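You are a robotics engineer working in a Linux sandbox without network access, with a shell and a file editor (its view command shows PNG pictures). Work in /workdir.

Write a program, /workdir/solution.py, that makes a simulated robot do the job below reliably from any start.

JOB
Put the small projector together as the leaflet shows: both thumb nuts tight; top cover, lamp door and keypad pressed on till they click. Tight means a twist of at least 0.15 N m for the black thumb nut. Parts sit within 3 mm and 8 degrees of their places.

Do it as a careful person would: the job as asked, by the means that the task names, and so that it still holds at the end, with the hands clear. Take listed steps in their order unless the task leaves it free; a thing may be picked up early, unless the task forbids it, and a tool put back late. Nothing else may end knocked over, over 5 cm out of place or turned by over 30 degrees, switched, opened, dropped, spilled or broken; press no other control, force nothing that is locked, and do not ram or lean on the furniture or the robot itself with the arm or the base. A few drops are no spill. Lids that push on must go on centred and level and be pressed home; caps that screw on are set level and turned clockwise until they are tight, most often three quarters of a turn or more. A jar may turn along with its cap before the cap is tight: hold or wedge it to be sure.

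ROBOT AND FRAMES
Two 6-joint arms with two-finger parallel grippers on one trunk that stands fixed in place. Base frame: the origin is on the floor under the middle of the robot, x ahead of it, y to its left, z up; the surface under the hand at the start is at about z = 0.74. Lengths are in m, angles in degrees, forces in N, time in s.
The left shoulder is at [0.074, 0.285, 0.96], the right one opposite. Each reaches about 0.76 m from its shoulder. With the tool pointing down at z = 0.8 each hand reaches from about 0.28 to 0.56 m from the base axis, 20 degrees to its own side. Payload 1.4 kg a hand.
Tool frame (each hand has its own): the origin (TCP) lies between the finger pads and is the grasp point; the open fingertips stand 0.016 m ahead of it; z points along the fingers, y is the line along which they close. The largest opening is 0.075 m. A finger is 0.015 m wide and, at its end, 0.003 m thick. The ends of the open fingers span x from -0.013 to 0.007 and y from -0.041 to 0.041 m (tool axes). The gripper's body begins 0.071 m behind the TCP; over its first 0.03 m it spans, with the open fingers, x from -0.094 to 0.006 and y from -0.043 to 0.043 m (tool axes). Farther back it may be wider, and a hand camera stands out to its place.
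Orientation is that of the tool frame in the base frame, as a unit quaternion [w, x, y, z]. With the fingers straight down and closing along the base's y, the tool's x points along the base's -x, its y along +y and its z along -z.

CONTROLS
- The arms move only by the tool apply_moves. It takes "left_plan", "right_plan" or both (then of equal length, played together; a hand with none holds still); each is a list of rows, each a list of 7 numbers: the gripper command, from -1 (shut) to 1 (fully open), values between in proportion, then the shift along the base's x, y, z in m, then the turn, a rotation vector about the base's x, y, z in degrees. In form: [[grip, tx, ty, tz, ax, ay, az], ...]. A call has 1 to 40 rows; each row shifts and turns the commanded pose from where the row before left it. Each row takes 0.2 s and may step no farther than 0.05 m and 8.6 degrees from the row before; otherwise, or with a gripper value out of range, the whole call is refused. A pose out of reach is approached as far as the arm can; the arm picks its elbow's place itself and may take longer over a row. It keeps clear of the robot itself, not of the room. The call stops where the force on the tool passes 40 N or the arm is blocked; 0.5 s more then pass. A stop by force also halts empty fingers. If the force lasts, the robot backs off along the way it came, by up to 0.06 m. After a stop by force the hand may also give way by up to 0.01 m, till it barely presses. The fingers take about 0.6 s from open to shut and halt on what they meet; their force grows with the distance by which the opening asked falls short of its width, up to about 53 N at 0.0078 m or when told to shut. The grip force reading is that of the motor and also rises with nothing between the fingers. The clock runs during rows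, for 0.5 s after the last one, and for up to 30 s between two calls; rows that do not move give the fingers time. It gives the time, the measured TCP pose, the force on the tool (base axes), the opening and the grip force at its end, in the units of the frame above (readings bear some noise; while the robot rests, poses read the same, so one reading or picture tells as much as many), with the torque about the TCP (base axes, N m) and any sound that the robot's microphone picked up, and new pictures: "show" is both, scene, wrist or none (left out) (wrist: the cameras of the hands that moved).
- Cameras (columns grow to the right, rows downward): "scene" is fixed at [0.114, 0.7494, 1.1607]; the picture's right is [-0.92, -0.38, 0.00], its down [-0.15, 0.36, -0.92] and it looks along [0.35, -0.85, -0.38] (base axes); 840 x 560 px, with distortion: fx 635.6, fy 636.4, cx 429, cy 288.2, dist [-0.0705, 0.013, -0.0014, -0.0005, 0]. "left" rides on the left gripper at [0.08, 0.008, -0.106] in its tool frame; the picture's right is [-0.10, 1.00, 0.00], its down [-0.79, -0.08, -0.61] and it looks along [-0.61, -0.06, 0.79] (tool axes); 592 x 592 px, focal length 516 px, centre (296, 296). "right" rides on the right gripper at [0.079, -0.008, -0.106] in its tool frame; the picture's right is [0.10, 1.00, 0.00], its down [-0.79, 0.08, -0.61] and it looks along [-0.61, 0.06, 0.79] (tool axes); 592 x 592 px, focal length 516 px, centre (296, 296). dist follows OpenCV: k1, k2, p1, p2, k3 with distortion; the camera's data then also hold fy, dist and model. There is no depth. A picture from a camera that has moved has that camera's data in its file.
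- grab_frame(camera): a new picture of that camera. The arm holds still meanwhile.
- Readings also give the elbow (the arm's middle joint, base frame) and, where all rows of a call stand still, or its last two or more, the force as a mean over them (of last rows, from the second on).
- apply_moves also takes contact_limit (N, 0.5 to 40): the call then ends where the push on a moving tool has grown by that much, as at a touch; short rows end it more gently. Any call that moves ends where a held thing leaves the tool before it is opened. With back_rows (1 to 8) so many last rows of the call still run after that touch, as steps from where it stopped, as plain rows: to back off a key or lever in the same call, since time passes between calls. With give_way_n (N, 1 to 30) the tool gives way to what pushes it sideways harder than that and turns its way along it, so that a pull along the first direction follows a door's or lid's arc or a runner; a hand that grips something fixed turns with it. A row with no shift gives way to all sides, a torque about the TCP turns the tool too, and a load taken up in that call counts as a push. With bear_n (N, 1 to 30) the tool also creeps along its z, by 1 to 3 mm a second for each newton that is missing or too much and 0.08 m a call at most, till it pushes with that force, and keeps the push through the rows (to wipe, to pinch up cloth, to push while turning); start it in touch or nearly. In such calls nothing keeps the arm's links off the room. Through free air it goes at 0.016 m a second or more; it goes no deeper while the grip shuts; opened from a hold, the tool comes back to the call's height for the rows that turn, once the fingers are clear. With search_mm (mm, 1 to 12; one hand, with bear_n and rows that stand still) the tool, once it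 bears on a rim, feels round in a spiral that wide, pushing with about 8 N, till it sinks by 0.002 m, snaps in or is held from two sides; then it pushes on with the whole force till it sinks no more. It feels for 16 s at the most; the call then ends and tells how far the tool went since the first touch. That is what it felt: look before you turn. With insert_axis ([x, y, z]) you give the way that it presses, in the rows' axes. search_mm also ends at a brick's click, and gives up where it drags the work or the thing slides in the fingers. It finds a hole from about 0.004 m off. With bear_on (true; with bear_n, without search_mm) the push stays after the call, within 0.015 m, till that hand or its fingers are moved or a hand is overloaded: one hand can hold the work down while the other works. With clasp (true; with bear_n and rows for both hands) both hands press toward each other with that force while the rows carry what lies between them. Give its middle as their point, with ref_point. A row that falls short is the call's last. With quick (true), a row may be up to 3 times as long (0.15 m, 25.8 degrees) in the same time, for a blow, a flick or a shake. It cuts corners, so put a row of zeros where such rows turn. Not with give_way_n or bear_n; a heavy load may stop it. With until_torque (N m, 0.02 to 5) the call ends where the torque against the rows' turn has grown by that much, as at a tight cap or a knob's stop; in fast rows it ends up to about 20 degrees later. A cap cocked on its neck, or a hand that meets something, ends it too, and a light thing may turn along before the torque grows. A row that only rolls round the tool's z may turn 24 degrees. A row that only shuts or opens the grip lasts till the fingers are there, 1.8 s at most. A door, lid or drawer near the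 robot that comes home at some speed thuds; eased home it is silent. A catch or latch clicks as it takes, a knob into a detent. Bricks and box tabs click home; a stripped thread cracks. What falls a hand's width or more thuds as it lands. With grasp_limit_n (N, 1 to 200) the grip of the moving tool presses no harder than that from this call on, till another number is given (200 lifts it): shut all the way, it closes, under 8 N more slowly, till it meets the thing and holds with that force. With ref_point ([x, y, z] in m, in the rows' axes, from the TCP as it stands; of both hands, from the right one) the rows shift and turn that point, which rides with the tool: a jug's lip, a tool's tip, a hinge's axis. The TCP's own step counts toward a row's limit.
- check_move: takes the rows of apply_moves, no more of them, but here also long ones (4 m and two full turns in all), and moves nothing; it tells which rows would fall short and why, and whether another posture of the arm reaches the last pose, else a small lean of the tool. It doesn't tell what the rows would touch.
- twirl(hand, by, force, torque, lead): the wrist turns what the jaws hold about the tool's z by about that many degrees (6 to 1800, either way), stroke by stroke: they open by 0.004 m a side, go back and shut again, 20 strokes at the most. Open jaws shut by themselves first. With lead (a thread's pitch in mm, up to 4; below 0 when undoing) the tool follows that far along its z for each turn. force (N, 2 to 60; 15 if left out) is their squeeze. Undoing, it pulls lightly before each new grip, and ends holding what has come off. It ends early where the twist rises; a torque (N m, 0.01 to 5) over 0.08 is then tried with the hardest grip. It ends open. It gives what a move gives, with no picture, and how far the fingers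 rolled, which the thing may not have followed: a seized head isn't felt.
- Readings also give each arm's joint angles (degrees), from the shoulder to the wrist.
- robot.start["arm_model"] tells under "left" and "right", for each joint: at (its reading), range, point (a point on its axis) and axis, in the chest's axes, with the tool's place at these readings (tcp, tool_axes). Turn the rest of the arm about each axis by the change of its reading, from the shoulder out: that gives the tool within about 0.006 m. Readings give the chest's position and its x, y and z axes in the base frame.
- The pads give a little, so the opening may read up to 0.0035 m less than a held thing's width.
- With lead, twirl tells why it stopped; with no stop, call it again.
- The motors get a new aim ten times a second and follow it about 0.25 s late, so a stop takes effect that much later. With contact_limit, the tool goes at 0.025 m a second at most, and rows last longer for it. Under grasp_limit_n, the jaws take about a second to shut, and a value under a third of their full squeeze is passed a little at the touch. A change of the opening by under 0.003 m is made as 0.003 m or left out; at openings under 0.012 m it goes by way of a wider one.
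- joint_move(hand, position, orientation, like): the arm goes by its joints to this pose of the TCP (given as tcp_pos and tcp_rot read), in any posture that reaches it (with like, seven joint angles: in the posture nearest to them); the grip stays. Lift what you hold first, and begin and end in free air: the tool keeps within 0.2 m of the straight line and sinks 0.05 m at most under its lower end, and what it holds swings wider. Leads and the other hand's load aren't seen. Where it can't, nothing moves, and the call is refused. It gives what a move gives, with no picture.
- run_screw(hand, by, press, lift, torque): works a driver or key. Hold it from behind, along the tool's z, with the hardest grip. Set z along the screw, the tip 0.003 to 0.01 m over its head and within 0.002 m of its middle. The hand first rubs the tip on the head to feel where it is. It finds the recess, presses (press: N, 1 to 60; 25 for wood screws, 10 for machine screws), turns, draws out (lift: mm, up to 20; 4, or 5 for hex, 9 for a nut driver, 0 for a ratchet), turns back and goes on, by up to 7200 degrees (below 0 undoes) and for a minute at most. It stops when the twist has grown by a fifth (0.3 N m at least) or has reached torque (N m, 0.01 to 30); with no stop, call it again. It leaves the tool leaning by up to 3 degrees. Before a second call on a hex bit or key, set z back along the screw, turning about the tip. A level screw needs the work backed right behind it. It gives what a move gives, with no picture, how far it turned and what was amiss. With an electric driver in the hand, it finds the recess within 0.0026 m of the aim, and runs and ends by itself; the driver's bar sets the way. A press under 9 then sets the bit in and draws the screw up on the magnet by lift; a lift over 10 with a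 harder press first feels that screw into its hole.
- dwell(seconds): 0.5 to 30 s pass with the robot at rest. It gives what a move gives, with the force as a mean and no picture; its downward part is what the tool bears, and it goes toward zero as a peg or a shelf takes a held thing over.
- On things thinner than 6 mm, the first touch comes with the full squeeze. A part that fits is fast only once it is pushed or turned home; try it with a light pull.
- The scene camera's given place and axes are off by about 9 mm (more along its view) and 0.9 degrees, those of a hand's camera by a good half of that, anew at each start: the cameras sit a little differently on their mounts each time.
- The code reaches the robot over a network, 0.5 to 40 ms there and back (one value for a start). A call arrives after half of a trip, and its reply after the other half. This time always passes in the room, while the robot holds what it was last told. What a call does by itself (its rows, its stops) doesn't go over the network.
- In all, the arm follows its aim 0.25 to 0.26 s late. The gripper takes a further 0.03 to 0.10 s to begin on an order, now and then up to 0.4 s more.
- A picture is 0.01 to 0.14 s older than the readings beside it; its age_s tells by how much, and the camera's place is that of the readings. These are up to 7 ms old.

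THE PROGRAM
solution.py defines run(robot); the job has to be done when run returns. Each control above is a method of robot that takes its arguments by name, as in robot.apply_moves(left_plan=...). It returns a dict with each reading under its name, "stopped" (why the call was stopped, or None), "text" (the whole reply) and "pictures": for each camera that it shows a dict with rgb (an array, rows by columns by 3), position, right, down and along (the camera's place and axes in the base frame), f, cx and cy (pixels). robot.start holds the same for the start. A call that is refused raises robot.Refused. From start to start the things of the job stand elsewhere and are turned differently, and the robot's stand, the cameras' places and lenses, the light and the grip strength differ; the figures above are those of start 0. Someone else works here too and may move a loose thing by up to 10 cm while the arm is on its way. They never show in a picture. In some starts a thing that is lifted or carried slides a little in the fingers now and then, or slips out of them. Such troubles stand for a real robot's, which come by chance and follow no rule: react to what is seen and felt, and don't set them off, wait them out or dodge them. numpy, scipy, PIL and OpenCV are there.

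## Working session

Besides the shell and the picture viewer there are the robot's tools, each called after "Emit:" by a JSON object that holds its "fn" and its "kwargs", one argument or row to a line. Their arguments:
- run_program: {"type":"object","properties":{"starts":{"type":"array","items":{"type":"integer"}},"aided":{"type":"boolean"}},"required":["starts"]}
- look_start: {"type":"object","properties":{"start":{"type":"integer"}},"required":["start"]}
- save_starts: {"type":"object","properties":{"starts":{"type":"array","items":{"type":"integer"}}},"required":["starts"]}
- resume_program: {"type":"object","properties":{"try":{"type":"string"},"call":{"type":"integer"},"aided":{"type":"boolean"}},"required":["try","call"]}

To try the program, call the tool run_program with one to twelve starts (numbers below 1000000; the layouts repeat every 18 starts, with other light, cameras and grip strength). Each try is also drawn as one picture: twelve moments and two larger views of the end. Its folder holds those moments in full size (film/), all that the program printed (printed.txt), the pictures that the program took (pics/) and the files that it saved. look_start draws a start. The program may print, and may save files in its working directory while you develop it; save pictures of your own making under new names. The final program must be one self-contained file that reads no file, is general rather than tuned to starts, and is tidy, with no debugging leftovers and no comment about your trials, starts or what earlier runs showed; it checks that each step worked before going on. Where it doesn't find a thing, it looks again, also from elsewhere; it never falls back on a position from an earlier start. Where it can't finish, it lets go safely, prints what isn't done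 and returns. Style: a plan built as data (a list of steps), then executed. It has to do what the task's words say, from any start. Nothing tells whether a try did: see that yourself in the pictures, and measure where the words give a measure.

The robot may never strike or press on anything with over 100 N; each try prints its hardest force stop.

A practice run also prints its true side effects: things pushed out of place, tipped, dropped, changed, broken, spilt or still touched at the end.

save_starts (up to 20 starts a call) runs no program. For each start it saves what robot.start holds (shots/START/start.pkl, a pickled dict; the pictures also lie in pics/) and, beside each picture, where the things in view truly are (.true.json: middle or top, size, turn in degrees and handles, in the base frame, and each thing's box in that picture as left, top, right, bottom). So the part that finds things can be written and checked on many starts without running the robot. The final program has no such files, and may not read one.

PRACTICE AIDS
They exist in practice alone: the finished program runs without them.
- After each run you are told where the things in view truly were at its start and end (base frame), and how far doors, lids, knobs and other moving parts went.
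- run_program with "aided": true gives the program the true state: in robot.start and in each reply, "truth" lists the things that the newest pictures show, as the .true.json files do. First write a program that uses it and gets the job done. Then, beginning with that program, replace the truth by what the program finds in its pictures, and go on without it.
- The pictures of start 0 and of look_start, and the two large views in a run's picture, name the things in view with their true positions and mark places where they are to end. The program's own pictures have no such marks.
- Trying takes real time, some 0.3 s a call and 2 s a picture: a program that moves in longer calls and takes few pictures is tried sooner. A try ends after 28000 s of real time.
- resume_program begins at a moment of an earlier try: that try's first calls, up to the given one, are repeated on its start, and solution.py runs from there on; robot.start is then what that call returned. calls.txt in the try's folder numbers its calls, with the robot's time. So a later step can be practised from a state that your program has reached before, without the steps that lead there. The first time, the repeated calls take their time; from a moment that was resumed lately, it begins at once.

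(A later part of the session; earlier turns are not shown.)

Emit:
{"fn": "run_program", "kwargs": {
  "starts": [65,52,50,37,39,60,54,56]
}}

```text
start 65: the program ran to its end; ended at 1547 s after 1025 calls; force stops 0; side effects: none; picture: runs/035_start65/film.png
truly, at the start (base frame, m): projector bottom case middle [0.607, -0.149, 0.764], turned -160.0 degrees; optical unit middle [0.677, -0.541, 0.761], turned 29.0 degrees; colour wheel cassette middle [0.425, -0.355, 0.771], turned 0.0 degrees; lamp cartridge middle [0.578, -0.523, 0.764], turned 23.0 degrees; exhaust fan middle [0.427, -0.511, 0.765], turned -163.0 degrees; lamp blower middle [0.644, -0.431, 0.748], turned 1.0 degrees; ballast card middle [0.362, -0.457, 0.758], turned 133.0 degrees; mains board middle [0.633, -0.312, 0.752], turned 89.0 degrees; small loudspeaker middle [0.531, -0.445, 0.755], turned -14.0 degrees; pleated filter middle [0.425, -0.271, 0.769], turned 0.0 degrees; video board middle [0.382, 0.091, 0.748], turned -100.0 degrees; board spacer middle [0.371, -0.227, 0.752], turned -20.0 degrees; board spacer middle [0.386, -0.108, 0.752], turned -157.0 degrees; black thumb nut middle [0.36, 0.218, 0.749], turned -151.0 degrees; black thumb nut middle [0.445, 0.332, 0.749], turned 145.0 degrees; projector top cover middle [0.631, 0.148, 0.761], turned -6.0 degrees
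truly, at the end (base frame, m): projector bottom case middle [0.46, -0.1, 0.764], turned 105.0 degrees; projector top cover middle [0.46, -0.1, 0.786], turned 105.0 degrees; lamp door middle [0.504, -0.135, 0.81], turned -75.0 degrees; keypad middle [0.418, -0.08, 0.807], turned -75.0 degrees; slotted module holder middle [0.424, -0.355, 0.748], turned -90.0 degrees
The projector is put together.
 0:11v 1:hhh 3:h 5:h 6:h 14:h 16:hx 18:h 22:h | step 99 real 1743 cpu 129

start 52: the program ran to its end; ended at 1473 s after 993 calls; force stops 0; side effects: none; picture: runs/035_start52/film.png
truly, at the start (base frame, m): projector bottom case middle [0.584, -0.033, 0.764], turned -88.0 degrees; optical unit middle [0.565, -0.199, 0.761], turned 3.0 degrees; colour wheel cassette middle [0.468, -0.291, 0.771], turned 6.0 degrees; lamp cartridge middle [0.638, -0.402, 0.764], turned -92.0 degrees; exhaust fan middle [0.556, -0.296, 0.765], turned 117.0 degrees; lamp blower middle [0.572, -0.374, 0.748], turned 178.0 degrees; ballast card middle [0.507, -0.351, 0.766], turned -77.0 degrees; mains board middle [0.701, -0.275, 0.752], turned 96.0 degrees; small loudspeaker middle [0.37, -0.428, 0.755], turned -22.0 degrees; pleated filter middle [0.459, -0.208, 0.769], turned 6.0 degrees; video board middle [0.518, 0.182, 0.748], turned -103.0 degrees; board spacer middle [0.713, -0.07, 0.752], turned -151.0 degrees; board spacer middle [0.394, -0.2, 0.752], turned -56.0 degrees; black thumb nut middle [0.452, 0.019, 0.749], turned 33.0 degrees; black thumb nut middle [0.458, -0.129, 0.749], turned 178.0 degrees; projector top cover middle [0.704, 0.23, 0.761], turned -134.0 degrees
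truly, at the end (base frame, m): projector bottom case middle [0.432, -0.534, 0.764], turned 89.0 degrees; projector top cover middle [0.432, -0.534, 0.786], turned 89.0 degrees; lamp door middle [0.465, -0.581, 0.81], turned -91.0 degrees; keypad middle [0.398, -0.504, 0.807], turned 89.0 degrees; slotted module holder middle [0.467, -0.291, 0.748], turned -84.0 degrees
The projector is put together.
 0:12v 1:hhTh 8:h 11:h 12:x 13:h 18:h 20:h 22:hx | step 99 real 1645 cpu 130

start 50: the program ran to its end; ended at 2215 s after 1364 calls; force stops 0; side effects: none; picture: runs/035_start50/film.png
truly, at the start (base frame, m): projector bottom case middle [0.669, 0.039, 0.764], turned 173.0 degrees; optical unit middle [0.486, 0.009, 0.761], turned -137.0 degrees; colour wheel cassette middle [0.475, -0.255, 0.771], turned 0.0 degrees; lamp cartridge middle [0.808, -0.338, 0.764], turned 147.0 degrees; exhaust fan middle [0.596, -0.176, 0.765], turned 49.0 degrees; lamp blower middle [0.722, -0.367, 0.748], turned 175.0 degrees; ballast card middle [0.508, -0.389, 0.758], turned -62.0 degrees; mains board middle [0.755, -0.174, 0.752], turned -116.0 degrees; small loudspeaker middle [0.428, -0.083, 0.755], turned -42.0 degrees; pleated filter middle [0.475, -0.171, 0.769], turned 0.0 degrees; video board middle [0.535, 0.228, 0.748], turned -79.0 degrees; board spacer middle [0.535, -0.129, 0.752], turned -91.0 degrees; board spacer middle [0.434, 0.133, 0.752], turned -59.0 degrees; black thumb nut middle [0.505, 0.108, 0.749], turned -86.0 degrees; black thumb nut middle [0.529, 0.35, 0.749], turned -51.0 degrees; projector top cover middle [0.686, 0.284, 0.761], turned -101.0 degrees
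truly, at the end (base frame, m): projector bottom case middle [0.476, 0.197, 0.764], turned 89.0 degrees; optical unit middle [0.523, 0.232, 0.769], turned 89.0 degrees; colour wheel cassette middle [0.504, 0.189, 0.771], turned 179.0 degrees; lamp cartridge middle [0.51, 0.151, 0.772], turned 89.0 degrees; exhaust fan middle [0.506, 0.109, 0.773], turned 179.0 degrees; lamp blower middle [0.448, 0.132, 0.756], turned -91.0 degrees; ballast card middle [0.413, 0.139, 0.766], turned 89.0 degrees; mains board middle [0.441, 0.218, 0.76], turned -91.0 degrees; small loudspeaker middle [0.441, 0.288, 0.763], turned 179.0 degrees; pleated filter middle [0.505, 0.285, 0.769], turned -1.0 degrees; video board middle [0.441, 0.218, 0.786], turned -91.0 degrees; black thumb nut middle [0.44, 0.167, 0.789], turned 52.0 degrees; black thumb nut middle [0.441, 0.27, 0.789], turned -170.0 degrees; projector top cover middle [0.584, -0.054, 0.761], turned 119.0 degrees; lamp door middle [0.452, 0.385, 0.749], turned -67.0 degrees; keypad middle [0.536, 0.433, 0.746], turned -112.0 degrees
Could not put on the top cover: the bottom case is not where it was. Neither this nor the 5 steps after it are done.
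 0:11v 1:hhhh 2:h 3:h 4:h 5:RgTFRh 6:h 7:h 8:hTgF 9:h 10:h 11:h 14:x 16:x 18:hTgFTgFTgFTgFTgFTgFTgFTgFTgFTgFTgFTgFTgFTgFTgFTgFTgFTgF 99:h | step 99 real 2354 cpu 234

start 37: the program ran to its end; ended at 2040 s after 1368 calls; force stops 15, the hardest at 64 N; side effects: none; picture: runs/035_start37/film.png
truly, at the start (base frame, m): projector bottom case middle [0.685, 0.087, 0.764], turned -107.0 degrees; optical unit middle [0.619, -0.088, 0.761], turned -85.0 degrees; colour wheel cassette middle [0.474, -0.106, 0.771], turned 3.0 degrees; lamp cartridge middle [0.64, -0.37, 0.764], turned 122.0 degrees; exhaust fan middle [0.727, -0.098, 0.765], turned 117.0 degrees; lamp blower middle [0.543, -0.357, 0.748], turned 70.0 degrees; ballast card middle [0.582, -0.251, 0.758], turned 68.0 degrees; mains board middle [0.668, -0.231, 0.752], turned -6.0 degrees; small loudspeaker middle [0.534, 0.1, 0.755], turned 141.0 degrees; pleated filter middle [0.47, -0.022, 0.769], turned 3.0 degrees; video board middle [0.533, 0.298, 0.748], turned -96.0 degrees; board spacer middle [0.505, 0.141, 0.752], turned 110.0 degrees; board spacer middle [0.502, -0.287, 0.752], turned -167.0 degrees; black thumb nut middle [0.467, 0.078, 0.749], turned -27.0 degrees; black thumb nut middle [0.44, 0.144, 0.749], turned -86.0 degrees; projector top cover middle [0.792, 0.363, 0.761], turned 159.0 degrees
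truly, at the end (base frame, m): projector bottom case middle [0.565, -0.326, 0.764], turned 103.0 degrees; optical unit middle [0.603, -0.282, 0.769], turned 102.0 degrees; projector top cover middle [0.565, -0.326, 0.786], turned 103.0 degrees; lamp door middle [0.608, -0.364, 0.81], turned 103.0 degrees; keypad middle [0.525, -0.305, 0.807], turned 103.0 degrees
The projector is put together.
 0:10v 1:hhgTFhhhhh 3:h 4:TTTTTTTTTTTTTTh 6:T 7:hhhh 8:TT 10:h 12:h 13:hTgF 14:h 16:h 18:hTgF 20:h 22:hxx | step 99 real 2092 cpu 176

start 39: the program ran to its end; ended at 1477 s after 1005 calls; force stops 0; side effects: none; picture: runs/035_start39/film.png
truly, at the start (base frame, m): projector bottom case middle [0.575, -0.094, 0.764], turned -89.0 degrees; optical unit middle [0.674, -0.269, 0.761], turned 61.0 degrees; colour wheel cassette middle [0.411, -0.353, 0.771], turned 2.0 degrees; lamp cartridge middle [0.521, -0.295, 0.764], turned 138.0 degrees; exhaust fan middle [0.564, -0.382, 0.765], turned -15.0 degrees; lamp blower middle [0.609, -0.511, 0.748], turned 108.0 degrees; ballast card middle [0.388, -0.518, 0.758], turned 4.0 degrees; mains board middle [0.726, -0.388, 0.752], turned 30.0 degrees; small loudspeaker middle [0.382, -0.193, 0.755], turned -139.0 degrees; pleated filter middle [0.408, -0.269, 0.769], turned 2.0 degrees; video board middle [0.505, 0.127, 0.748], turned 105.0 degrees; board spacer middle [0.37, -0.148, 0.752], turned 113.0 degrees; board spacer middle [0.436, -0.097, 0.752], turned 178.0 degrees; black thumb nut middle [0.694, -0.154, 0.749], turned 49.0 degrees; black thumb nut middle [0.373, -0.008, 0.749], turned -68.0 degrees; projector top cover middle [0.7, 0.224, 0.761], turned -4.0 degrees
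truly, at the end (base frame, m): projector bottom case middle [0.489, -0.09, 0.764], turned 136.0 degrees; projector top cover middle [0.489, -0.09, 0.786], turned 136.0 degrees; lamp door middle [0.546, -0.098, 0.81], turned -45.0 degrees; keypad middle [0.444, -0.094, 0.807], turned -44.0 degrees; slotted module holder middle [0.41, -0.353, 0.748], turned -88.0 degrees
The projector is put together.
 0:11v 1:hhh 3:h 6:h 8:h 14:hxx 18:h 20:x 22:hxxxx | step 99 real 1658 cpu 131

start 60: the program ran to its end; ended at 1355 s after 912 calls; force stops 0; side effects: none; picture: runs/035_start60/film.png
truly, at the start (base frame, m): projector bottom case middle [0.411, 0.021, 0.764], turned -90.0 degrees; optical unit middle [0.613, -0.217, 0.761], turned -47.0 degrees; colour wheel cassette middle [0.361, -0.297, 0.771], turned -6.0 degrees; lamp cartridge middle [0.552, -0.07, 0.764], turned -3.0 degrees; exhaust fan middle [0.327, -0.431, 0.747], turned 153.0 degrees; lamp blower middle [0.444, -0.48, 0.748], turned -40.0 degrees; ballast card middle [0.471, -0.321, 0.758], turned 39.0 degrees; mains board middle [0.581, -0.364, 0.752], turned -46.0 degrees; small loudspeaker middle [0.508, -0.125, 0.755], turned 22.0 degrees; pleated filter middle [0.37, -0.214, 0.769], turned -6.0 degrees; video board middle [0.584, 0.053, 0.748], turned 41.0 degrees; board spacer middle [0.39, -0.163, 0.752], turned 84.0 degrees; board spacer middle [0.525, -0.182, 0.752], turned -168.0 degrees; black thumb nut middle [0.305, -0.149, 0.749], turned 44.0 degrees; black thumb nut middle [0.332, 0.383, 0.749], turned 39.0 degrees; projector top cover middle [0.558, 0.25, 0.761], turned -90.0 degrees
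truly, at the end (base frame, m): projector bottom case middle [0.41, 0.021, 0.764], turned -90.0 degrees; optical unit middle [0.364, -0.015, 0.769], turned -90.0 degrees; projector top cover middle [0.41, 0.021, 0.786], turned -90.0 degrees; lamp door middle [0.376, 0.067, 0.81], turned 91.0 degrees; slotted module holder middle [0.36, -0.297, 0.748], turned -96.0 degrees
The projector is put together.
 0:22v 3:h 4:hhg 5:F 7:h 14:xxxxx | step 99 real 1549 cpu 141

start 54: the program ran to its end; ended at 1351 s after 904 calls; force stops 0; side effects: none; picture: runs/035_start54/film.png
truly, at the start (base frame, m): projector bottom case middle [0.421, -0.072, 0.764], turned -96.0 degrees; optical unit middle [0.386, -0.263, 0.761], turned 63.0 degrees; colour wheel cassette middle [0.275, -0.355, 0.771], turned 0.0 degrees; lamp cartridge middle [0.458, -0.535, 0.764], turned 36.0 degrees; exhaust fan middle [0.565, -0.481, 0.765], turned -16.0 degrees; lamp blower middle [0.558, -0.351, 0.748], turned 33.0 degrees; ballast card middle [0.303, -0.2, 0.758], turned -75.0 degrees; mains board middle [0.432, -0.411, 0.752], turned 102.0 degrees; small loudspeaker middle [0.499, -0.239, 0.755], turned 51.0 degrees; pleated filter middle [0.275, -0.271, 0.769], turned 0.0 degrees; video board middle [0.316, 0.122, 0.748], turned -92.0 degrees; board spacer middle [0.57, -0.13, 0.752], turned -97.0 degrees; board spacer middle [0.307, -0.001, 0.752], turned -175.0 degrees; black thumb nut middle [0.539, -0.036, 0.749], turned -8.0 degrees; black thumb nut middle [0.29, 0.217, 0.749], turned -119.0 degrees; projector top cover middle [0.451, 0.198, 0.761], turned 81.0 degrees
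truly, at the end (base frame, m): projector bottom case middle [0.42, -0.074, 0.764], turned 91.0 degrees; projector top cover middle [0.42, -0.074, 0.786], turned 91.0 degrees; lamp door middle [0.455, -0.119, 0.81], turned 91.0 degrees; keypad middle [0.385, -0.045, 0.807], turned -89.0 degrees; slotted module holder middle [0.274, -0.355, 0.748], turned -90.0 degrees
The projector is put together.
 0:18v 1:h 3:gTF 4:h 12:x 14:h 22:h | step 99 real 1560 cpu 142

start 56: the program ran to its end; ended at 1782 s after 1170 calls; force stops 0; side effects: none; picture: runs/035_start56/film.png
truly, at the start (base frame, m): projector bottom case middle [0.545, -0.1, 0.764], turned -90.0 degrees; optical unit middle [0.699, -0.087, 0.761], turned 41.0 degrees; colour wheel cassette middle [0.447, -0.358, 0.771], turned 3.0 degrees; lamp cartridge middle [0.401, -0.574, 0.764], turned -111.0 degrees; exhaust fan middle [0.407, -0.226, 0.765], turned 28.0 degrees; lamp blower middle [0.603, -0.474, 0.748], turned 122.0 degrees; ballast card middle [0.732, -0.295, 0.758], turned -15.0 degrees; mains board middle [0.567, -0.352, 0.752], turned 7.0 degrees; small loudspeaker middle [0.534, -0.232, 0.755], turned 1.0 degrees; pleated filter middle [0.443, -0.274, 0.769], turned 3.0 degrees; video board middle [0.508, 0.1, 0.748], turned -109.0 degrees; board spacer middle [0.409, -0.078, 0.752], turned -41.0 degrees; board spacer middle [0.529, -0.284, 0.752], turned 72.0 degrees; black thumb nut middle [0.406, -0.03, 0.749], turned -151.0 degrees; black thumb nut middle [0.416, 0.272, 0.749], turned -77.0 degrees; projector top cover middle [0.685, 0.142, 0.761], turned -81.0 degrees
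truly, at the end (base frame, m): projector bottom case middle [0.504, 0.371, 0.764], turned 107.0 degrees; projector top cover middle [0.504, 0.371, 0.786], turned 106.0 degrees; lamp door middle [0.55, 0.336, 0.81], turned 106.0 degrees; keypad middle [0.462, 0.39, 0.807], turned -74.0 degrees; slotted module holder middle [0.447, -0.358, 0.748], turned -87.0 degrees
The projector is put together.
 0:16v 1:hThh 2:h 3:h 4:h 5:h 6:h 7:h 8:h 9:hxx 10:h 11:h 12:x 18:h | step 99 real 1844 cpu 139
```

```bash
cd /workdir; cat dev/tr.sh; ls runs/035_start50 runs/035_start37; grep -n "STEP\|step" runs/035_start50/trace.txt | head -40
```

```text
#!/bin/sh
# tr.sh run start from to [width]: trace lines between two times
awk -v a=$3 -v b=$4 '$1+0>=a && $1+0<=b' /workdir/runs/$(printf %03d $1)_start$2/trace.txt | sed 's/the commanded pose is now the measured one//; s/(the readings are from after the stop)//' | cut -c1-${5:-170}
runs/035_start37:
calls.txt
film
film.png
log.pkl
moves.pkl
pics
printed.txt
solution.py
state1.pkl
state10.pkl
state11.pkl
state12.pkl
state13.pkl
state14.pkl
state15.pkl
state16.pkl
state17.pkl
state18.pkl
state19.pkl
state2.pkl
state20.pkl
state21.pkl
state22.pkl
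state23.pkl
state3.pkl
state4.pkl
state5.pkl
state6.pkl
state7.pkl
state8.pkl
state9.pkl
trace.txt

runs/035_start50:
calls.txt
film
film.png
log.pkl
moves.pkl
pics
printed.txt
solution.py
state1.pkl
state10.pkl
state11.pkl
state12.pkl
state13.pkl
state14.pkl
state15.pkl
state16.pkl
state17.pkl
state18.pkl
state2.pkl
state3.pkl
state4.pkl
state5.pkl
state6.pkl
state7.pkl
state8.pkl
state9.pkl
trace.txt
1:   0.0 STEP 0 find all the parts call 0
14:  80.6 STEP 1 set the bottom case where the hands can work in it call 43
61: 218.8 STEP 2 fit the colour wheel call 136
87: 308.1 STEP 3 fit the optical unit call 188
113: 382.8 STEP 4 fit the exhaust fan call 241
139: 453.9 STEP 5 fit the lamp call 291
179: 611.8 STEP 6 fit the blower call 370
205: 690.6 STEP 7 fit the ballast card call 425
231: 778.8 STEP 8 fit the mains board call 479
262: 870.5 STEP 9 fit the filter call 543
288: 951.8 STEP 10 fit the loudspeaker call 599
314:1032.3 STEP 11 put on the first spacer call 653
340:1113.4 STEP 12 put on the second spacer call 704
355:1159.6 STEP 13 put on the video board call 735
370:1204.7 STEP 14 put on the first thumb nut call 765
396:1254.9 STEP 15 tighten the first thumb nut call 806
442:1410.5 STEP 16 put on the second thumb nut call 899
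468:1464.0 STEP 17 tighten the second thumb nut call 942
514:1610.8 STEP 18 put on the top cover call 1034
681:2196.1 STEP 99 take the hands clear call 1352
```

```bash
cd /workdir && cat src/e_map.py src/g_arm.py
```

```text
# ------------------------------- where things are, and how the arms are misread

TWO_FACED = ("fan", "cover", "case")
LARGE = ("case", "cover", "holder")
HALF_TURN = flat(0, 0, 0, 180)
NUDGED = np.array([5, 5, 0, 0, 0, 6])
SLID = np.array([5, 0.5, 5, 2, 9, 2])


def lever(T, point):
    """Turns a twist about a pose's origin into the same twist about another point."""
    x, y, z = np.radians(point - T[:3, 3]) * 1000
    M = np.eye(6)
    M[:3, 3:] = [[0, z, -y], [-z, 0, x], [y, -x, 0]]
    return M


def axes_of(T):
    return np.kron(np.eye(2), T[:3, :3])


def scene_of(things):
    return [(thing.shape, thing.T) for thing in things]


class Thing:
    """One thing of the job. It stands on the bench, or rides with a hand or another thing."""

    def __init__(self, name, kind, slot):
        self.name, self.kind, self.slot, self.shape = name, KINDS[kind], slot, KINDS[kind].shape
        self.sort, self.parent, self.local, self.last, self.fitted = kind, None, None, None, False
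        self.merit, self.facing, self.grounded, self.fast = 0.0, 0.0, True, False
        self.looks, self.hops, self.searches, self.sightings = self.shape, 0, 0, 0

    @property
    def T(self):
        if self.local is None:
            raise Lost(self)
        return self.local if self.parent is None else self.parent.T @ self.local

    @property
    def known(self):
        return self.local is not None and (not isinstance(self.parent, Thing) or self.parent.known)

    @property
    def certain(self):
        """Whether it is known, and also which way round it stands."""
        return self.known and (self.sort not in TWO_FACED or self.facing > 0.25)

    @property
    def middle(self):
        return carry(self.T, self.kind.middle)

    def forget(self):
        if self.known:
            self.last, self.searches, self.sightings = self.middle, 0, 0
        self.parent, self.local, self.fitted, self.fast, self.merit, self.facing = None, None, False, False, 0.0, 0.0

    def rides_with(self, other):
        return self.parent is other or isinstance(self.parent, Thing) and self.parent.rides_with(other)

    def slopes(self, size):
        """How the pose follows the map's numbers."""
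        H = np.zeros((6, size))
        if self.parent is not None:
            H = lever(self.parent.T, self.T[:3, 3]) @ self.parent.slopes(size)
        H[:, self.slot] = np.eye(6) if self.parent is None else axes_of(self.parent.T)
        return H

    def correct(self, by):
        self.local = twisted(self.local, by)


class Calibration:
    """Takes an arm's readings to the true poses of its camera and its fingers.

    The numbers are: six joint offsets, the wrist's sag, the shoulder's shift and tilt, the twist of
    the camera's mount, and a further twist that holds only near the present pose."""

    SPREADS = np.r_[2, 2, 2, 3.5, 2, 2, 1.0, 6, 6, 6, 0.4, 0.4, 5, 5, 5, 0.4, 0.4, 0.4, 0.9, 0.9, 0.9, 0.15, 0.15, 0.15]

    def __init__(self, side, mount, slot):
        self.side, self.mount, self.slot = side, mount, slot
        self.numbers = np.zeros(len(self.SPREADS))
        self.fingers = inv(mount)
        self.read = self.viewed = self.cached = None

    def camera(self, read, numbers=None):
        x = self.numbers if numbers is None else numbers
        q = joints_of(self.side, read)
        true = q + x[:6]
        true[3] += x[6] * np.hypot(read[0, 2], read[1, 2])
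        root = pose(shoulder(self.side))
        base = twisted(root, np.r_[x[7:12], 0]) @ inv(root)
        mount = self.mount @ twisted(np.eye(4), x[12:18] + x[18:])
        return base @ tool_of(self.side, true) @ inv(tool_of(self.side, q)) @ read @ mount

    def reading_for(self, T):
        """The pose that the arm reads when its fingers truly are at T."""
        read = T
        for _ in range(3):
            read = read @ inv(self.camera(read) @ self.fingers) @ T
            read = pose(read[:3, 3], turn(turn_of(read)))
        return read

    def set_reading(self, read):
        self.read, self.cached = read, None
        self.T = self.camera(read) @ self.fingers

    def slopes(self, size):
        if self.cached is None:
            steps = np.eye(len(self.numbers)) * 0.01
            moved = [self.camera(self.read, self.numbers + step) @ self.fingers for step in steps]
            self.cached = np.array([twist(T, self.T) for T in moved]).T / 0.01
        H = np.zeros((6, size))
        H[:, self.slot] = self.cached
        return H

    def correct(self, by):
        self.numbers = self.numbers + by
        self.T = self.camera(self.read) @ self.fingers


class Map:
    """A Kalman filter over the poses of all things and the calibrations of both arms."""

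    def __init__(self, mounts):
        count = len(Calibration.SPREADS)
        self.eyes = {hand: Calibration(SIDES[hand], mount, slice(k * count, (k + 1) * count))
                     for k, (hand, mount) in enumerate(mounts.items())}
        names = [(name, name) for name in KINDS if name not in ("spacer", "nut")]
        names += [(f"{kind} {k}", kind) for kind in ("spacer", "nut") for k in (1, 2)]
        self.things = {name: Thing(name, kind, slice(2 * count + 6 * k, 2 * count + 6 * k + 6))
                       for k, (name, kind) in enumerate(names)}
        self.P = np.diag(np.r_[Calibration.SPREADS, Calibration.SPREADS, np.ones(6 * len(names) + 6)] ** 2)

    def __getitem__(self, name):
        return self.things[name]

    def known(self, *without):
        return [t for t in self.things.values() if t.known and t not in without]

    def loose(self):
        """The things that stand on the bench by themselves, or have yet to be found there."""
        return [t for t in self.things.values() if t.parent is None and t.sort != "leaflet"]

    def put(self, thing, T, spreads, parent=None):
        """Sets a thing's pose anew, with spreads along and about its parent's axes."""
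        thing.parent, thing.local = parent, T if parent is None else inv(parent.T) @ T
        self.P[thing.slot], self.P[:, thing.slot] = 0, 0
        self.loosen(thing, np.maximum(spreads, 0.1))

    def trial(self, model, T, spreads):
        """A thing that is only supposed, and looks like the model, to be tried against a picture."""
        thing = Thing(model.name, model.sort, slice(len(self.P) - 6, len(self.P)))
        thing.shape = thing.looks = model.looks
        self.put(thing, T, spreads)
        return thing

    def whole(self, thing):
        """The solids of a thing and of all that rides on it."""
        riders = [t for t in self.things.values() if t.parent is thing]
        return thing.shape.solids + [solid.moved(t.local) for t in riders for solid in self.whole(t)]

    def put_turned(self, thing, T):
        """Gives a thing another of the poses in which it looks the same."""
        thing.local = thing.local @ inv(thing.T) @ T

    def loosen(self, thing, spreads):
        self.P[thing.slot, thing.slot] += np.diag(np.asarray(spreads, float) ** 2)

    def attend(self, view):
        """Makes a view the present one of its camera; what held only near the last one fades."""
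        eye = view.eye
        eye.set_reading(view.read)
        if eye.viewed is not None:
            distance, angle = gap_between(eye.viewed, view.read)
            kept = 0.9 * np.exp(-distance / 0.1 - angle / 40)
            part = np.arange(eye.slot.stop - 6, eye.slot.stop)
            self.P[part] *= kept
            self.P[:, part] *= kept
            self.P[part, part] += (1 - kept ** 2) * Calibration.SPREADS[-6:] ** 2
            eye.correct(np.r_[np.zeros(len(eye.numbers) - 6), (kept - 1) * eye.numbers[-6:]])
        eye.viewed = view.read
        self.aim(view)

    def aim(self, view):
        view.camera = view.eye.T @ inv(view.eye.fingers)
        view.fingers = [(view.mask, view.eye.T)]

    def in_sight(self, view):
        """The things that may show in a view."""
        shown = []
        for thing in self.known():
            x, y, z = carry(inv(view.camera), thing.middle)
            if max(abs(x), abs(y)) < 0.6 * z + 0.6 * length(thing.kind.size):
                shown.append(thing)
        return shown

    def others(self, view, thing):
        return scene_of(other for other in self.in_sight(view) if other is not thing)

    def doubt(self, view, thing):
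        """Slopes and covariance of a thing's pose as the view's camera would see it."""
        size = len(self.P)
        H = thing.slopes(size) - lever(view.eye.T, thing.T[:3, 3]) @ view.eye.slopes(size)
        return H, H @ self.P @ H.T + np.eye(6) * 0.03 ** 2

    def reach(self, view, thing, S):
        """How many pixels from where it is expected a thing with this covariance may show."""
        distance = max(0.1, length(thing.middle - view.camera[:3, 3]))
        spread = np.sqrt(np.diag(S)[:3].max()) / 1000 + np.radians(np.sqrt(np.diag(S)[3:].max())) * length(thing.kind.size) / 3
        return int(np.clip(3 * spread / distance * view.f, 7, 70))

    def is_sharp(self, view, thing):
        """Whether it is known to within a few pixels where a thing shows."""
        return self.reach(view, thing, self.doubt(view, thing)[1]) < 24

    def match(self, view, thing, start=None, slack=None, others=None):
        """Fits a thing to the picture, as far from where it is expected as the doubt allows."""
        H, S = self.doubt(view, thing)
        if slack is not None:
            S = S + (H[:, thing.slot] * np.square(slack)) @ H[:, thing.slot].T
        reach = self.reach(view, thing, S) if start is None else 14
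        others = self.others(view, thing) if others is None else others
        fit = fit_pose(view, thing.shape, thing.T if start is None else start, np.linalg.inv(S), others, reach, thing.T)
        if reach > 20:
            fit = fit_pose(view, thing.shape, fit.T, np.linalg.inv(S), others, 10, thing.T)
        change = twist(fit.T, thing.T)
        fit.surprise, fit.doubt = float(change @ np.linalg.solve(S, change)), S
        return fit

    def learn(self, view, thing, fit):
        """Takes a fit into the map."""
        H, S = self.doubt(view, thing)
        pull = (fit.information + np.linalg.inv(fit.doubt)) @ twist(fit.T, thing.T)
        gain = self.P @ H.T @ np.linalg.inv(np.eye(6) + fit.information @ S)
        change = gain @ pull
        self.P -= gain @ fit.information @ H @ self.P
        self.P = (self.P + self.P.T) / 2
        self.correct(change)
        self.aim(view)
        thing.sightings += 1
        if thing.sort in TWO_FACED and thing.parent is None and thing.facing < 1.5:
            others = scene_of(t for t in self.in_sight(view) if t is not thing and not t.rides_with(thing))
            thing.facing += preference(view, thing.looks, thing.T, thing.T @ HALF_TURN, others)
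            if thing.facing < 0:
                self.put_turned(thing, thing.T @ HALF_TURN)
                thing.facing *= -1

    def measure(self, H, off, noise):
        """Learns that what the slopes H tell of, and what now is off by so much, is zero but for some noise."""
        gain = self.P @ H.T @ np.linalg.inv(H @ self.P @ H.T + np.diag(np.square(noise)))
        self.P -= gain @ H @ self.P
        self.correct(-gain @ off)

    def resting(self, kind, T):
        """The pose near T in which a thing rests flat on the bench, or on the holder."""
        rest, holder = at_rest(kind, T), self["holder"]
        on_holder = holder.known and np.all(np.abs(carry(inv(holder.T), rest[:3, 3]))[:2] < holder.shape.high[:2])
        return raised(rest, FLOOR / 1000 * (on_holder and kind not in LARGE))

    def ground(self, thing):
        """Learns that a thing rests flat on the bench or on the holder, unless it stands across the holder's edge."""
        holder, corners, level = self["holder"], carry(thing.T, thing.shape.corners), BENCH
        if thing is not holder:
            feet = carry(inv(holder.T), corners[corners[:, 2] < corners[:, 2].min() + 0.0085])
            beyond = (np.abs(feet[:, :2]) - holder.shape.high[:2]).max(1)
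            if beyond.min() < 0.002 and beyond.max() > -0.002:
                return
            level += FLOOR / 1000 * (beyond.max() < 0)
        axis = thing.T[:3, :3] @ stance_of(thing.sort, thing.T)[2, :3]
        lean = np.degrees(np.cross((0, 0, 1), axis))
        foot = thing.T[2, 3] + ((corners - thing.T[:3, 3]) @ axis).min() * (lean_of(thing.T) > 45)
        self.measure(thing.slopes(len(self.P))[2:5], np.r_[(foot - level) * 1000, lean[:2]], (0.25, 0.2, 0.2))

    def correct(self, change):
        for item in [*self.eyes.values(), *self.known()]:
            item.correct(change[item.slot])

    def touches(self, thing, host, S, within):
        """Learns that a thing is as high as the pose S on its host, if it was taken to be within so many mm of that."""
        H = thing.slopes(len(self.P)) - lever(host.T, thing.T[:3, 3]) @ host.slopes(len(self.P))
        off = twist(thing.T, host.T @ S)
        if abs(off[2]) < within:
            self.measure(H[2:3], off[2:3], [0.4])

    def flex(self, eye):
        """Allows for the give of an arm that bears on something."""
        part = np.arange(eye.slot.stop - 6, eye.slot.stop - 3)
        self.P[part, part] += 1.5 ** 2

    def locate(self, view, thing, slack=None, start=None):
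        """Fits a thing where it should be, or within some slack of that, and notes whether the fit is good."""
        fit = self.match(view, thing, start, slack)
        due = (0.5 if slack is None else 0.6) - 0.08 * (thing.parent is not None)
        fit.good = fit.count >= 25 and fit.surprise < 35 and fit.share >= due - 0.15 and fit.worst > 0.38 * (thing.sort in LARGE)
        if fit.good and fit.share < due:
            fit.good = resemblance(view, thing.shape, fit.T, self.others(view, thing))[0] > 0.5
        return fit

    def observe(self, view, thing, wanted):
        """Learns from a thing if it is there, or has only been nudged, or has turned in the fingers; returns the fit."""
        fit, wider = self.locate(view, thing), []
        if thing.parent is view.eye and not (fit.good and fit.worst > 0.45):
            slack, pivot = SLID, view.eye.T @ flat(0, 0, 0.008)
            starts = [None] + [pivot @ pose((0, 0, 0), ry(angle)) @ inv(pivot) @ thing.T for angle in (-12, -8, -4, 4, 8, 12)]
            wider = [self.locate(view, thing, slack, start) for start in starts]
        elif not fit.good and (wanted or self.has_gone(view, thing, fit)):
            slack = NUDGED
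            wider = [self.locate(view, thing, slack)]
        best = max(wider, key=lambda other: other.good * other.share, default=fit)
        if best.good and best.share > (fit.share + 0.1) * fit.good:
            self.loosen(thing, slack)
            fit = best
        if fit.good:
            self.learn(view, thing, fit)
        return fit

    def has_gone(self, view, thing, fit):
        """Whether a picture shows bare bench where a loose thing should stand."""
        if thing.parent is not None or thing.sort == "leaflet" or fit.count < 60 or fit.share > 0.45:
            return False
        place = view.cover([(thing.shape, thing.T)]) & ~view.hidden & ~view.cover(self.others(view, thing), 3)
        return np.sum(view.bare[place] > 0.5) > 100 + place.sum() * (0.2 if thing.sort in LARGE else 0.5)


# ---------------------------------------------------------------- the arms

LONGEST, EASY_REACH, HEADROOM = 0.5157, 0.495, 0.018
MOST_LAG = np.array([9, 9, 10, 2, 2.5, 1.5])
SLACK = np.array([0.7, 0.7, 0.7, 0.7, 0.8, 0.9])
STIFFNESS = np.radians([80, 80, 80, 10, 10, 10])
PUSHES, FIRM_PUSH = (8, 14, 19, 24, 29, 33, 36), 24


class Trouble(Exception):
    """A step did not go as it should."""


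class Impossible(Exception):
    """The work cannot go on."""


class Lost(Trouble):
    """A thing is not where it was taken to be."""

    def __init__(self, thing):
        super().__init__(f"the {thing.kind.title} is not where it was")
        self.thing = thing


def tool_turn(yaw, tilt=0.0):
    """The tool pointing down, its camera behind it, and tilted ahead in the direction of yaw."""
    return rz(yaw) @ ry(-tilt) @ DOWN


def camera_pose(picture):
    axes = np.array([picture[name] for name in ("right", "down", "along")]).T
    return pose(picture["position"], Rotation.from_matrix(axes).as_matrix())


def tool_pose(reply, hand):
    w, x, y, z = reply[hand + "_tcp_rot"]
    return pose(reply[hand + "_tcp_pos"], Rotation.from_quat([x, y, z, w]).as_matrix())


def within_reach(side, posture, reach):
    """The pose of a posture, with the wrist drawn in and the hand tipped up as far as the joints need."""
    posture = posture.copy()
    posture[1] = min(posture[1], np.sqrt(reach ** 2 - posture[2] ** 2))
    posture[3] -= max(0.0, joints_at(side, posture)[3] - JOINT_HIGH[3] + 2)
    return pose_of(side, posture)


def levelled(side, postures):
    """A way through postures on which the hand tilts no more than its two ends ask, if the wrist allows that."""
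    first, last = (pose_of(side, posture) for posture in postures[[0, -1]])
    last, way = flat(0, 0, 0, -yaw_of(last @ inv(first))) @ last, postures.copy()
    for t, posture in zip(np.linspace(0, 1, len(way)), way):
        wrist = pose_of(side, posture) @ flat(-HAND_OFFSET, 0, -HAND_LENGTH)
        R = blend(first, last, t)[:3, :3]
        wrist[:3, :3] = rz(yaw_of(wrist[:3, :3] @ R.T)) @ R
        posture[3:] = posture_of(side, wrist @ flat(HAND_OFFSET, 0, HAND_LENGTH))[3:]
    q = joints_at(side, way.T).T[:, 4:]
    allowed = np.all((q > JOINT_LOW[4:]) & (q < JOINT_HIGH[4:])) and np.abs(np.diff(way[:, 3:], axis=0)).max() < 20
    return way if allowed else postures


class Arm:
    """Moves one hand to true poses, and takes its pictures."""

    def __init__(self, robot, hand, world):
        self.robot, self.hand, self.side, self.world = robot, hand, SIDES[hand], world
        self.eye, self.gain, self.held, self.hold, self.heard = world.eyes[hand], None, None, None, ""
        self.take_in(robot.start)
        self.aim, self.bias, self.grip = self.read, np.zeros(6), FULL_OPENING

    def take_in(self, reply):
        self.reply, self.read = reply, tool_pose(reply, self.hand)
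        self.opening = reply[self.hand + "_opening"]
        self.force, self.torque = (reply[self.hand + name][2] for name in ("_contact_force", "_wrist_torque"))
        self.heard += str(reply.get("heard") or "")
        self.eye.set_reading(self.read)

    @property
    def T(self):
        return self.eye.T

    def play(self, path, pace=1.0, **options):
        """Runs through poses as the arm reads them, and openings of the jaws; tells why it stopped early, if it did."""
        rows = []
        for item in path:
            if np.ndim(item) == 0:
                self.grip, item = item, self.aim
            shift, turning = item[:3, 3] - self.aim[:3, 3], turn_of(item[:3, :3] @ self.aim[:3, :3].T)
            q = np.array([joints_of(self.side, T) for T in (item, self.aim)])
            bending = np.ptp(q, axis=0)[1:4].max() / np.clip((q[:, 2].min() - 25) / 4, 1.2, 9)
            n = int(np.ceil(max(1, max(length(shift) / 0.049, length(turning) / 8.5) / pace, bending)))
            grip = float(np.clip(2 * self.grip / FULL_OPENING - 1, -1, 1))
            rows += [[grip, *(shift / n).tolist(), *(turning / n).tolist()]] * n
            self.aim = item
        if pace > 1:
            options["quick"] = True
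        for first in range(0, len(rows), 40):
            self.take_in(self.robot.apply_moves(**{self.hand + "_plan": rows[first:first + 40]}, **options))
            why = self.reply["stopped"] or next((text for key, text in self.reply.items() if "out of reach" in key), None)
            if why:
                self.resync()
                return why
        return None

    def move(self, path, **options):
        why = self.play(path, **options)
        if why:
            raise Trouble(why)

    def rest(self):
        """Waits till the arm stands still."""
        for _ in range(4):
            before = self.read
            self.play([self.grip])
            if gap_between(before, self.read)[0] < 0.001:
                break

    def resync(self):
        self.aim, self.bias = self.read, np.clip(self.bias, -MOST_LAG, MOST_LAG)

    def retrim(self):
        """In free air: renews the trim of the aim wherever it is off by more than friction explains."""
        lag = twist(self.aim, self.read)
        self.bias = np.where(np.abs(lag - self.bias) > (5, 5, 5, 1.5, 1.5, 1.5), lag, self.bias)

    def aim_for(self, T, push=0.0):
        """What to command so that the soft joints hold the tool at T while it pushes straight down."""
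        aim = twisted(self.eye.reading_for(T), self.bias)
        q = joints_of(self.side, aim)
        here = tool_of(self.side, q)
        levers = np.array([(tool_of(self.side, q + step) - here)[2, 3] for step in np.eye(6) * 0.1]) / np.radians(0.1)
        return tool_of(self.side, q - push * levers / STIFFNESS) @ inv(here) @ aim

    def go(self, T, **options):
        """Straight to a true pose."""
        self.move([self.aim_for(T)], **options)

    def set_grip(self, opening, **options):
        self.move([opening], **options)

    def path_between(self, A, B, level, step):
        """Poses from above A to above B at a height of the tool's centre; the joints turn evenly, or keep a load level."""
        ends = [raised(E, max(0.0, level - E[2, 3])) for E in (A, B)]
        first, last = (posture_of(self.side, E) for E in ends)
        n = int(np.ceil(max(1, np.abs(first - last)[[0, 3, 4, 5]].max() / 160 / step, gap_between(*ends)[0] / step)))
        postures, path = np.linspace(first, last, n + 1), []
        stretch = {k: np.clip(length(posture_of(self.side, E)[1:3]), EASY_REACH, LONGEST) for k, E in ((0, A), (n, B))}
        for k, posture in enumerate(postures if self.held is None else levelled(self.side, postures)):
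            posture[2] += max(0.0, level - pose_of(self.side, posture)[2, 3])
            path.append(within_reach(self.side, posture, stretch.get(k, EASY_REACH)))
        return path

    def outline(self, opening=None):
        """Points on the hand and on what it holds, in the tool's frame."""
        points = gripper_points(max(self.opening, self.grip) if opening is None else opening)[::4]
        if self.held is None:
            return points
        return np.vstack([points, carry(self.held.local, box_points(self.held.shape))])

    def surroundings(self, *without):
        return scene_of(t for t in self.world.known(*without) if not t.rides_with(self.eye))

    def relief(self, *without):
        return Relief(self.surroundings(*without))

    @property
    def droop(self):
        """How far the end of a large load may sink if it turns in the fingers."""
        return 0.016 * (self.held is not None and self.held.sort in LARGE)

    def above(self, T, opening=None, spare=0.006):
        """The pose T, raised until the hand and its load are above all that is near."""
        return raised(T, max(0.0, self.relief().rise(carry(T, self.outline(opening))) + spare + self.droop))

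    def safe_level(self, T):
        """The lowest height of the tool's centre at which it passes over everything on its way to T."""
        relief, points, level = self.relief(), self.outline(), min(self.T[2, 3], T[2, 3])
        for P in self.path_between(self.T, T, level, 0.012):
            level = max(level, P[2, 3] + relief.rise(carry(P, points)) + HEADROOM + self.droop)
        return level

    def travel(self, T, level=0.0):
        """To a true pose, over all that is known and no lower than level."""
        level = max(level, self.safe_level(T), (BENCH + 0.08) * (self.held is None))
        self.retrim()
        goal = self.aim_for(T)
        level += max(goal[2, 3] - T[2, 3], self.aim[2, 3] - self.T[2, 3])
        path = self.path_between(self.aim, goal, level, 0.04 if self.held is None else 0.027)
        if path[0][2, 3] > self.aim[2, 3] + 0.005:
            path.insert(0, path[0])
        if path[-1][2, 3] > goal[2, 3] + 0.015:
            path += [path[-1], raised(goal, 0.01)]
        self.move(path + [goal])
        self.rest()

    def draw_back(self):
        """Up above all that is near, and in from full stretch."""
        posture = posture_of(self.side, self.aim_for(self.above(self.T, spare=0.015)))
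        self.move([within_reach(self.side, posture, reach) for reach in (LONGEST, EASY_REACH)], pace=0.3)

    def miss(self, T):
        return twist(self.eye.reading_for(T), self.read)

    def descend(self, T, pace=0.2):
        """Straight down to a pose, making up for what friction holds back."""
        self.go(T, pace=pace)
        lag = self.miss(T)[2]
        if lag < -1.2:
            self.bias[2] += max(lag, -5.0)
            self.go(T, pace=pace)

    def settle(self, T, tolerance, tries=6):
        """Comes down to a pose, every joint from the same side each time, and trims the aim until it is met."""
        first = self.bias
        for _ in range(tries):
            goal = self.aim_for(T)
            q = joints_of(self.side, goal)
            up = joints_of(self.side, raised(goal, 0.002)) - q
            away = up + np.where(up < -0.02, -1, 1) * SLACK
            run_in = [tool_of(self.side, q + away * share) @ inv(tool_of(self.side, q)) @ goal for share in (1, 1, 0.6, 0.25)]
            self.move(run_in + [goal])
            miss = self.miss(T)
            if length(miss[:2]) < tolerance and abs(miss[2]) < 1.5 + tolerance and length(miss[3:]) < 0.2 + 0.6 * tolerance:
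                return
            self.bias = self.bias + miss * (1.0 if length(miss[:3]) > 1.5 else 0.7)
            if length((self.bias - first)[:3]) > 18:
                self.bias = first
                raise Trouble(f"something is in the way of the {self.hand} hand")

    def push(self, T):
        """Bears down firmly at a pose, and harder still till a catch is heard."""
        for force in PUSHES:
            if self.play([self.aim_for(T, force)], pace=0.3) or self.clicked and force >= FIRM_PUSH:
                break
        self.play([self.aim_for(T)], pace=0.4)

    @property
    def clicked(self):
        """Whether a catch was heard to take, and not to let go since."""
        return self.heard.rfind("snap") > self.heard.rfind("pop")

    def look(self):
        picture = self.robot.grab_frame(camera=self.hand)["pictures"][self.hand]
        view = View(picture, np.eye(4), gain=self.gain)
        self.gain = view.gain
        view.eye, view.read = self.eye, self.read
        view.mask = gripper_shape(self.opening, 0.8)
        self.world.attend(view)
        return view

    def find_fingers(self):
        """Learns where the open fingers are before the camera, from another side if need be; returns the view."""
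        best = Fit(None)
        for yaw in (0, -30, 30):
            if yaw:
                self.go(self.T @ flat(0, 0, 0, yaw))
            view = self.look()
            shape, due = gripper_shape(self.opening), view.camera @ inv(self.eye.mount)
            view.fingers = []
            for nearer in (-0.008, 0, 0.008):
                fit = fit_pose(view, shape, shifted(due, view.camera[:3, 2] * nearer), belief(6, 0.4), (), 45, due)
                fit = fit_pose(view, shape, fit.T, belief(6, 0.4), (), 10, due)
                fit.T = inv(view.camera) @ fit.T
                best = max(best, fit, key=lambda fit: fit.share)
            if best.share > 0.65:
                break
        if best.share < 0.3:
            raise Impossible(f"the {self.hand} camera does not show the fingers")
        self.eye.fingers = best.T
        self.eye.set_reading(self.read)
        self.world.aim(view)
        return view
```

```bash
cd /workdir && dev/tr.sh 35 50 1600 1790 230
```

```text
1602.1     see#174 case 0.89/0.76/264 d0.4,0.1 | door 0.84/0.75/84 d0.1,0.0 | keypad 0.92/0.88/47 d0.2,0.1 | nut 2 0.69/0.56/109 d0.1,0.0
1604.1     settled [ 1.3 -0.5  0.  -0.1 -0.3  0.3] 2s
1605.7     closed 21.9 26.8
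1607.9     stroke 35 0.30 (1,) [8, 7, 9] [ 0.1  2.2 -2.3  0.2  0.3 -0. ] 5.4 0.38 20.7
1610.8 STEP 18 put on the top cover call 1034
1616.4     scan#175 left mains:1.8 case:2.3 optics:2.1 video:1.8 nut 1:1.8 filter:2.2 lamp:2.2 ballast:1.5 blower:2.4 cover:2.8 spacer 1:1.8 fan:2.0 wheel:1.8 holder:2.1 | missing 0
1619.8     scan#176 left fan:2.0 case:2.3 cover:2.8 holder:2.1 | missing 0
1619.8   PICK cover left at [689.1 287.4] tilt 44 w 53 
1624.3     see#177 cover 0.89/0.87/303 d1.1,0.1
1627.6     settled [0.4 0.2 1.1 0.2 0.  0.3] 3s
1629.2     descended [-0.3 -0.4  0.2  0.1  0.1  0.1]
1630.2     closed 52.5 45.2
1631.1     see#178 cover 0.80/0.70/230 d1.1,0.2
1631.1   SET cover [520. -24.] 180 lean 0
1638.0     see#179 cover 0.82/0.57/230 d0.1,0.1
1641.2     settled [-0.3  1.1 -1.4  0.2 -0.   0.2] 3s
1642.3     descended [ 0.5 -0.4 -0.8  0.3 -0.1  0.1]
1645.2     see#180 cover 0.88/0.86/298 d1.3,0.3 | holder 0.90/0.69/365 d0.8,0.1
1645.2   PICK cover left at [519.6 -24.4] tilt 32 w 27 
1650.5     see#181 cover 0.95/0.94/504 d2.4,0.3 | holder 0.64/0.59/158 d1.4,0.1
1653.8     settled [-0.7 -0.5 -1.9 -0.1  0.2 -0. ] 3s
1654.8     descended [ 0.1 -1.1  1.2 -0.3 -0.2  0. ]
1656.1     closed 26.7 45.7
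1657.1     see#182 cover 0.84/0.80/525 d1.5,0.4 | holder 0.46/0.41/171 s9 d2.7,0.2
1657.1   INSERT cover left tilt 32
1669.6     see#183 cover 0.75/0.70/517 d0.0,0.0 | case 0.30/0.34/89 d0.5,0.1 REJ
1669.6   TROUBLE the bottom case is not where it was
1669.6   RECOVER case
1669.6   FORGET case
1670.5   FIND case ['case']
1681.6     scan#184 right nut 2:1.8 lamp:2.2 case:2.1 optics:2.1 ballast:1.5 blower:2.4 keypad:2.3 cover:2.8 video:1.8 fan:2.0 nut 1:1.8 filter:2.2 speaker:1.8 wheel:1.8 door:2.7 | missing 0
1689.1     see#185 cover 0.80/0.78/525 d0.1,0.1 | keypad 0.97/0.94/132 d1.5,0.1
1689.1   INSERT cover left tilt 32
1699.9     see#186 cover 0.77/0.73/513 d0.0,0.0 | case 0.30/0.33/95 d0.5,0.1 REJ
1699.9   TROUBLE the bottom case is not where it was
1699.9   RECOVER case
1699.9   FORGET case
1700.8   FIND case ['case']
1712.8     scan#187 right nut 2:1.8 lamp:2.2 case:2.0 optics:2.1 ballast:1.5 blower:2.4 keypad:2.3 cover:2.8 video:1.8 fan:2.0 nut 1:1.8 filter:2.2 speaker:1.8 wheel:1.8 door:2.7 | missing 0
1720.1     see#188 cover 0.80/0.78/526 d0.1,0.1 | keypad 0.97/0.94/133 d0.7,0.1
1720.1   INSERT cover left tilt 32
1730.5     see#189 cover 0.78/0.73/522 d0.0,0.0 | case 0.29/0.34/96 d0.4,0.1 REJ
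1730.5   TROUBLE the bottom case is not where it was
1730.5   RECOVER case
1730.5   FORGET case
1731.5   FIND case ['case']
1742.5     scan#190 right nut 2:1.8 lamp:2.2 case:2.1 optics:2.1 ballast:1.5 blower:2.4 keypad:2.3 cover:2.8 video:1.8 fan:2.0 nut 1:1.8 filter:2.2 speaker:1.8 wheel:1.8 door:2.7 | missing 0
1749.7     see#191 cover 0.80/0.79/529 d0.1,0.0 | keypad 0.97/0.93/127 d1.1,0.1
1749.7   INSERT cover left tilt 32
1760.2     see#192 cover 0.77/0.73/525 d0.0,0.0 | case 0.29/0.34/101 d0.5,0.0 REJ
1760.2   TROUBLE the bottom case is not where it was
1760.2   RECOVER case
1760.2   FORGET case
1761.2   FIND case ['case']
1772.2     scan#193 right nut 2:1.8 lamp:2.2 case:2.0 optics:2.1 ballast:1.5 blower:2.4 keypad:2.3 cover:2.8 video:1.8 fan:2.0 nut 1:1.8 filter:2.2 speaker:1.8 wheel:1.8 door:2.7 | missing 0
1779.2     see#194 cover 0.81/0.79/528 d0.1,0.0 | keypad 0.97/0.93/163 d1.2,0.1
1779.2   INSERT cover left tilt 32
1789.3     see#195 cover 0.75/0.72/519 d0.0,0.0 | case 0.30/0.34/96 d0.4,0.1 REJ
1789.3   TROUBLE the bottom case is not where it was
1789.3   RECOVER case
1789.3   FORGET case
```

```bash
cd /workdir && grep -n "STEP" runs/035_start37/trace.txt | sed -n 4,11p;  awk '/STEP 4 /,/STEP 5 /' runs/035_start37/trace.txt | sed 's/the commanded pose is now the measured one//; s/(the readings are from after the stop)//' | cut -c1-210 | head -50
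```

```text
115: 342.1 STEP 3 fit the optical unit call 236
141: 416.9 STEP 4 fit the exhaust fan call 287
216: 554.1 STEP 5 fit the lamp call 380
231: 586.0 STEP 6 fit the blower call 407
251: 636.4 STEP 7 fit the ballast card call 442
310: 809.0 STEP 8 fit the mains board call 562
334: 872.0 STEP 9 fit the filter call 606
349: 910.2 STEP 10 fit the loudspeaker call 635
 416.9 STEP 4 fit the exhaust fan call 287
 416.9   PICK fan right at [715.6 -87.8] tilt 46 w 50 
 424.5     see#57 cover 0.62/0.54/44 d3.1,0.2 | fan 0.87/0.82/341 s23 d5.8,0.2
 431.1       ! apply_moves {} {'stopped': 'stopped in row 2 (right hand): the force on the tool passed its limit at 40 N ; '}
 431.1   TROUBLE stopped in row 2 (right hand): the force on the tool passed its limit at 40 N ; 
 431.1   RECOVER None
 432.7       ! apply_moves {} {'stopped': 'stopped in row 4 (right hand): the force on the tool passed its limit at 40 N ; '}
 432.7   TROUBLE stopped in row 4 (right hand): the force on the tool passed its limit at 40 N ; 
 432.7   RECOVER None
 434.3       ! apply_moves {} {'stopped': 'stopped in row 4 (right hand): the force on the tool passed its limit at 40 N ; '}
 434.3   TROUBLE stopped in row 4 (right hand): the force on the tool passed its limit at 40 N ; 
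 434.3   RECOVER None
 435.9       ! apply_moves {} {'stopped': 'stopped in row 4 (right hand): the force on the tool passed its limit at 40 N ; '}
 435.9   TROUBLE stopped in row 4 (right hand): the force on the tool passed its limit at 40 N ; 
 435.9   RECOVER None
 437.5       ! apply_moves {} {'stopped': 'stopped in row 4 (right hand): the force on the tool passed its limit at 40 N ; '}
 437.5   TROUBLE stopped in row 4 (right hand): the force on the tool passed its limit at 40 N ; 
 437.5   RECOVER None
 439.1   PICK fan right at [717.7 -85.7] tilt 48 w 50 
 445.3     see#58 cover 0.49/0.53/52 s15 d4.5,0.3 | fan 0.91/0.90/321 d3.1,0.2
 449.2       ! apply_moves {} {'stopped': 'stopped in row 6 (right hand): the force on the tool passed its limit at 40 N ; '}
 449.2   TROUBLE stopped in row 6 (right hand): the force on the tool passed its limit at 40 N ; 
 449.2   RECOVER None
 451.5       ! apply_moves {} {'stopped': 'stopped in row 8 (right hand): the force on the tool passed its limit at 40 N ; '}
 451.5   TROUBLE stopped in row 8 (right hand): the force on the tool passed its limit at 40 N ; 
 451.5   RECOVER None
 454.1   PICK fan right at [719.9 -85.2] tilt 48 w 50 
 462.9       ! apply_moves {} {'stopped': 'stopped in row 37 (right hand): the force on the tool passed its limit at 48 N ; '}
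 462.9   TROUBLE stopped in row 37 (right hand): the force on the tool passed its limit at 48 N ; 
 462.9   RECOVER None
 464.4       ! apply_moves {} {'stopped': 'stopped in row 4 (right hand): the force on the tool passed its limit at 40 N ; '}
 464.4   TROUBLE stopped in row 4 (right hand): the force on the tool passed its limit at 40 N ; 
 464.4   RECOVER None
 466.0       ! apply_moves {} {'stopped': 'stopped in row 6 (right hand): the force on the tool passed its limit at 40 N ; '}
 466.0   TROUBLE stopped in row 6 (right hand): the force on the tool passed its limit at 40 N ; 
 466.0   RECOVER None
 468.0       ! apply_moves {} {'stopped': 'stopped in row 8 (right hand): the force on the tool passed its limit at 48 N ; '}
 468.0   TROUBLE stopped in row 8 (right hand): the force on the tool passed its limit at 48 N ; 
 468.0   RECOVER None
 469.6       ! apply_moves {} {'stopped': 'stopped in row 6 (right hand): the force on the tool passed its limit at 40 N ; '}
 469.6   TROUBLE stopped in row 6 (right hand): the force on the tool passed its limit at 40 N ; 
 469.6   RECOVER None
 471.5   PICK fan right at [719.9 -85.2] tilt 48 w 50 
 473.7       ! apply_moves {} {'stopped': 'stopped in row 4 (right hand): the force on the tool passed its limit at 40 N ; '}
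 473.7   TROUBLE stopped in row 4 (right hand): the force on the tool passed its limit at 40 N ; 
 473.7   RECOVER None
 475.4   PICK fan right at [719.9 -85.2] tilt 48 w 50 
 483.7     see#59 cover 0.26/0.16/56 d1.8,0.1 REJ | mains 0.34/0.15/265 d1.4,0.1 REJ | fan~ 0.90/0.88/250 d9.3,0.1
 483.7   TROUBLE no room to grip the exhaust fan
 483.7   RECOVER None
```

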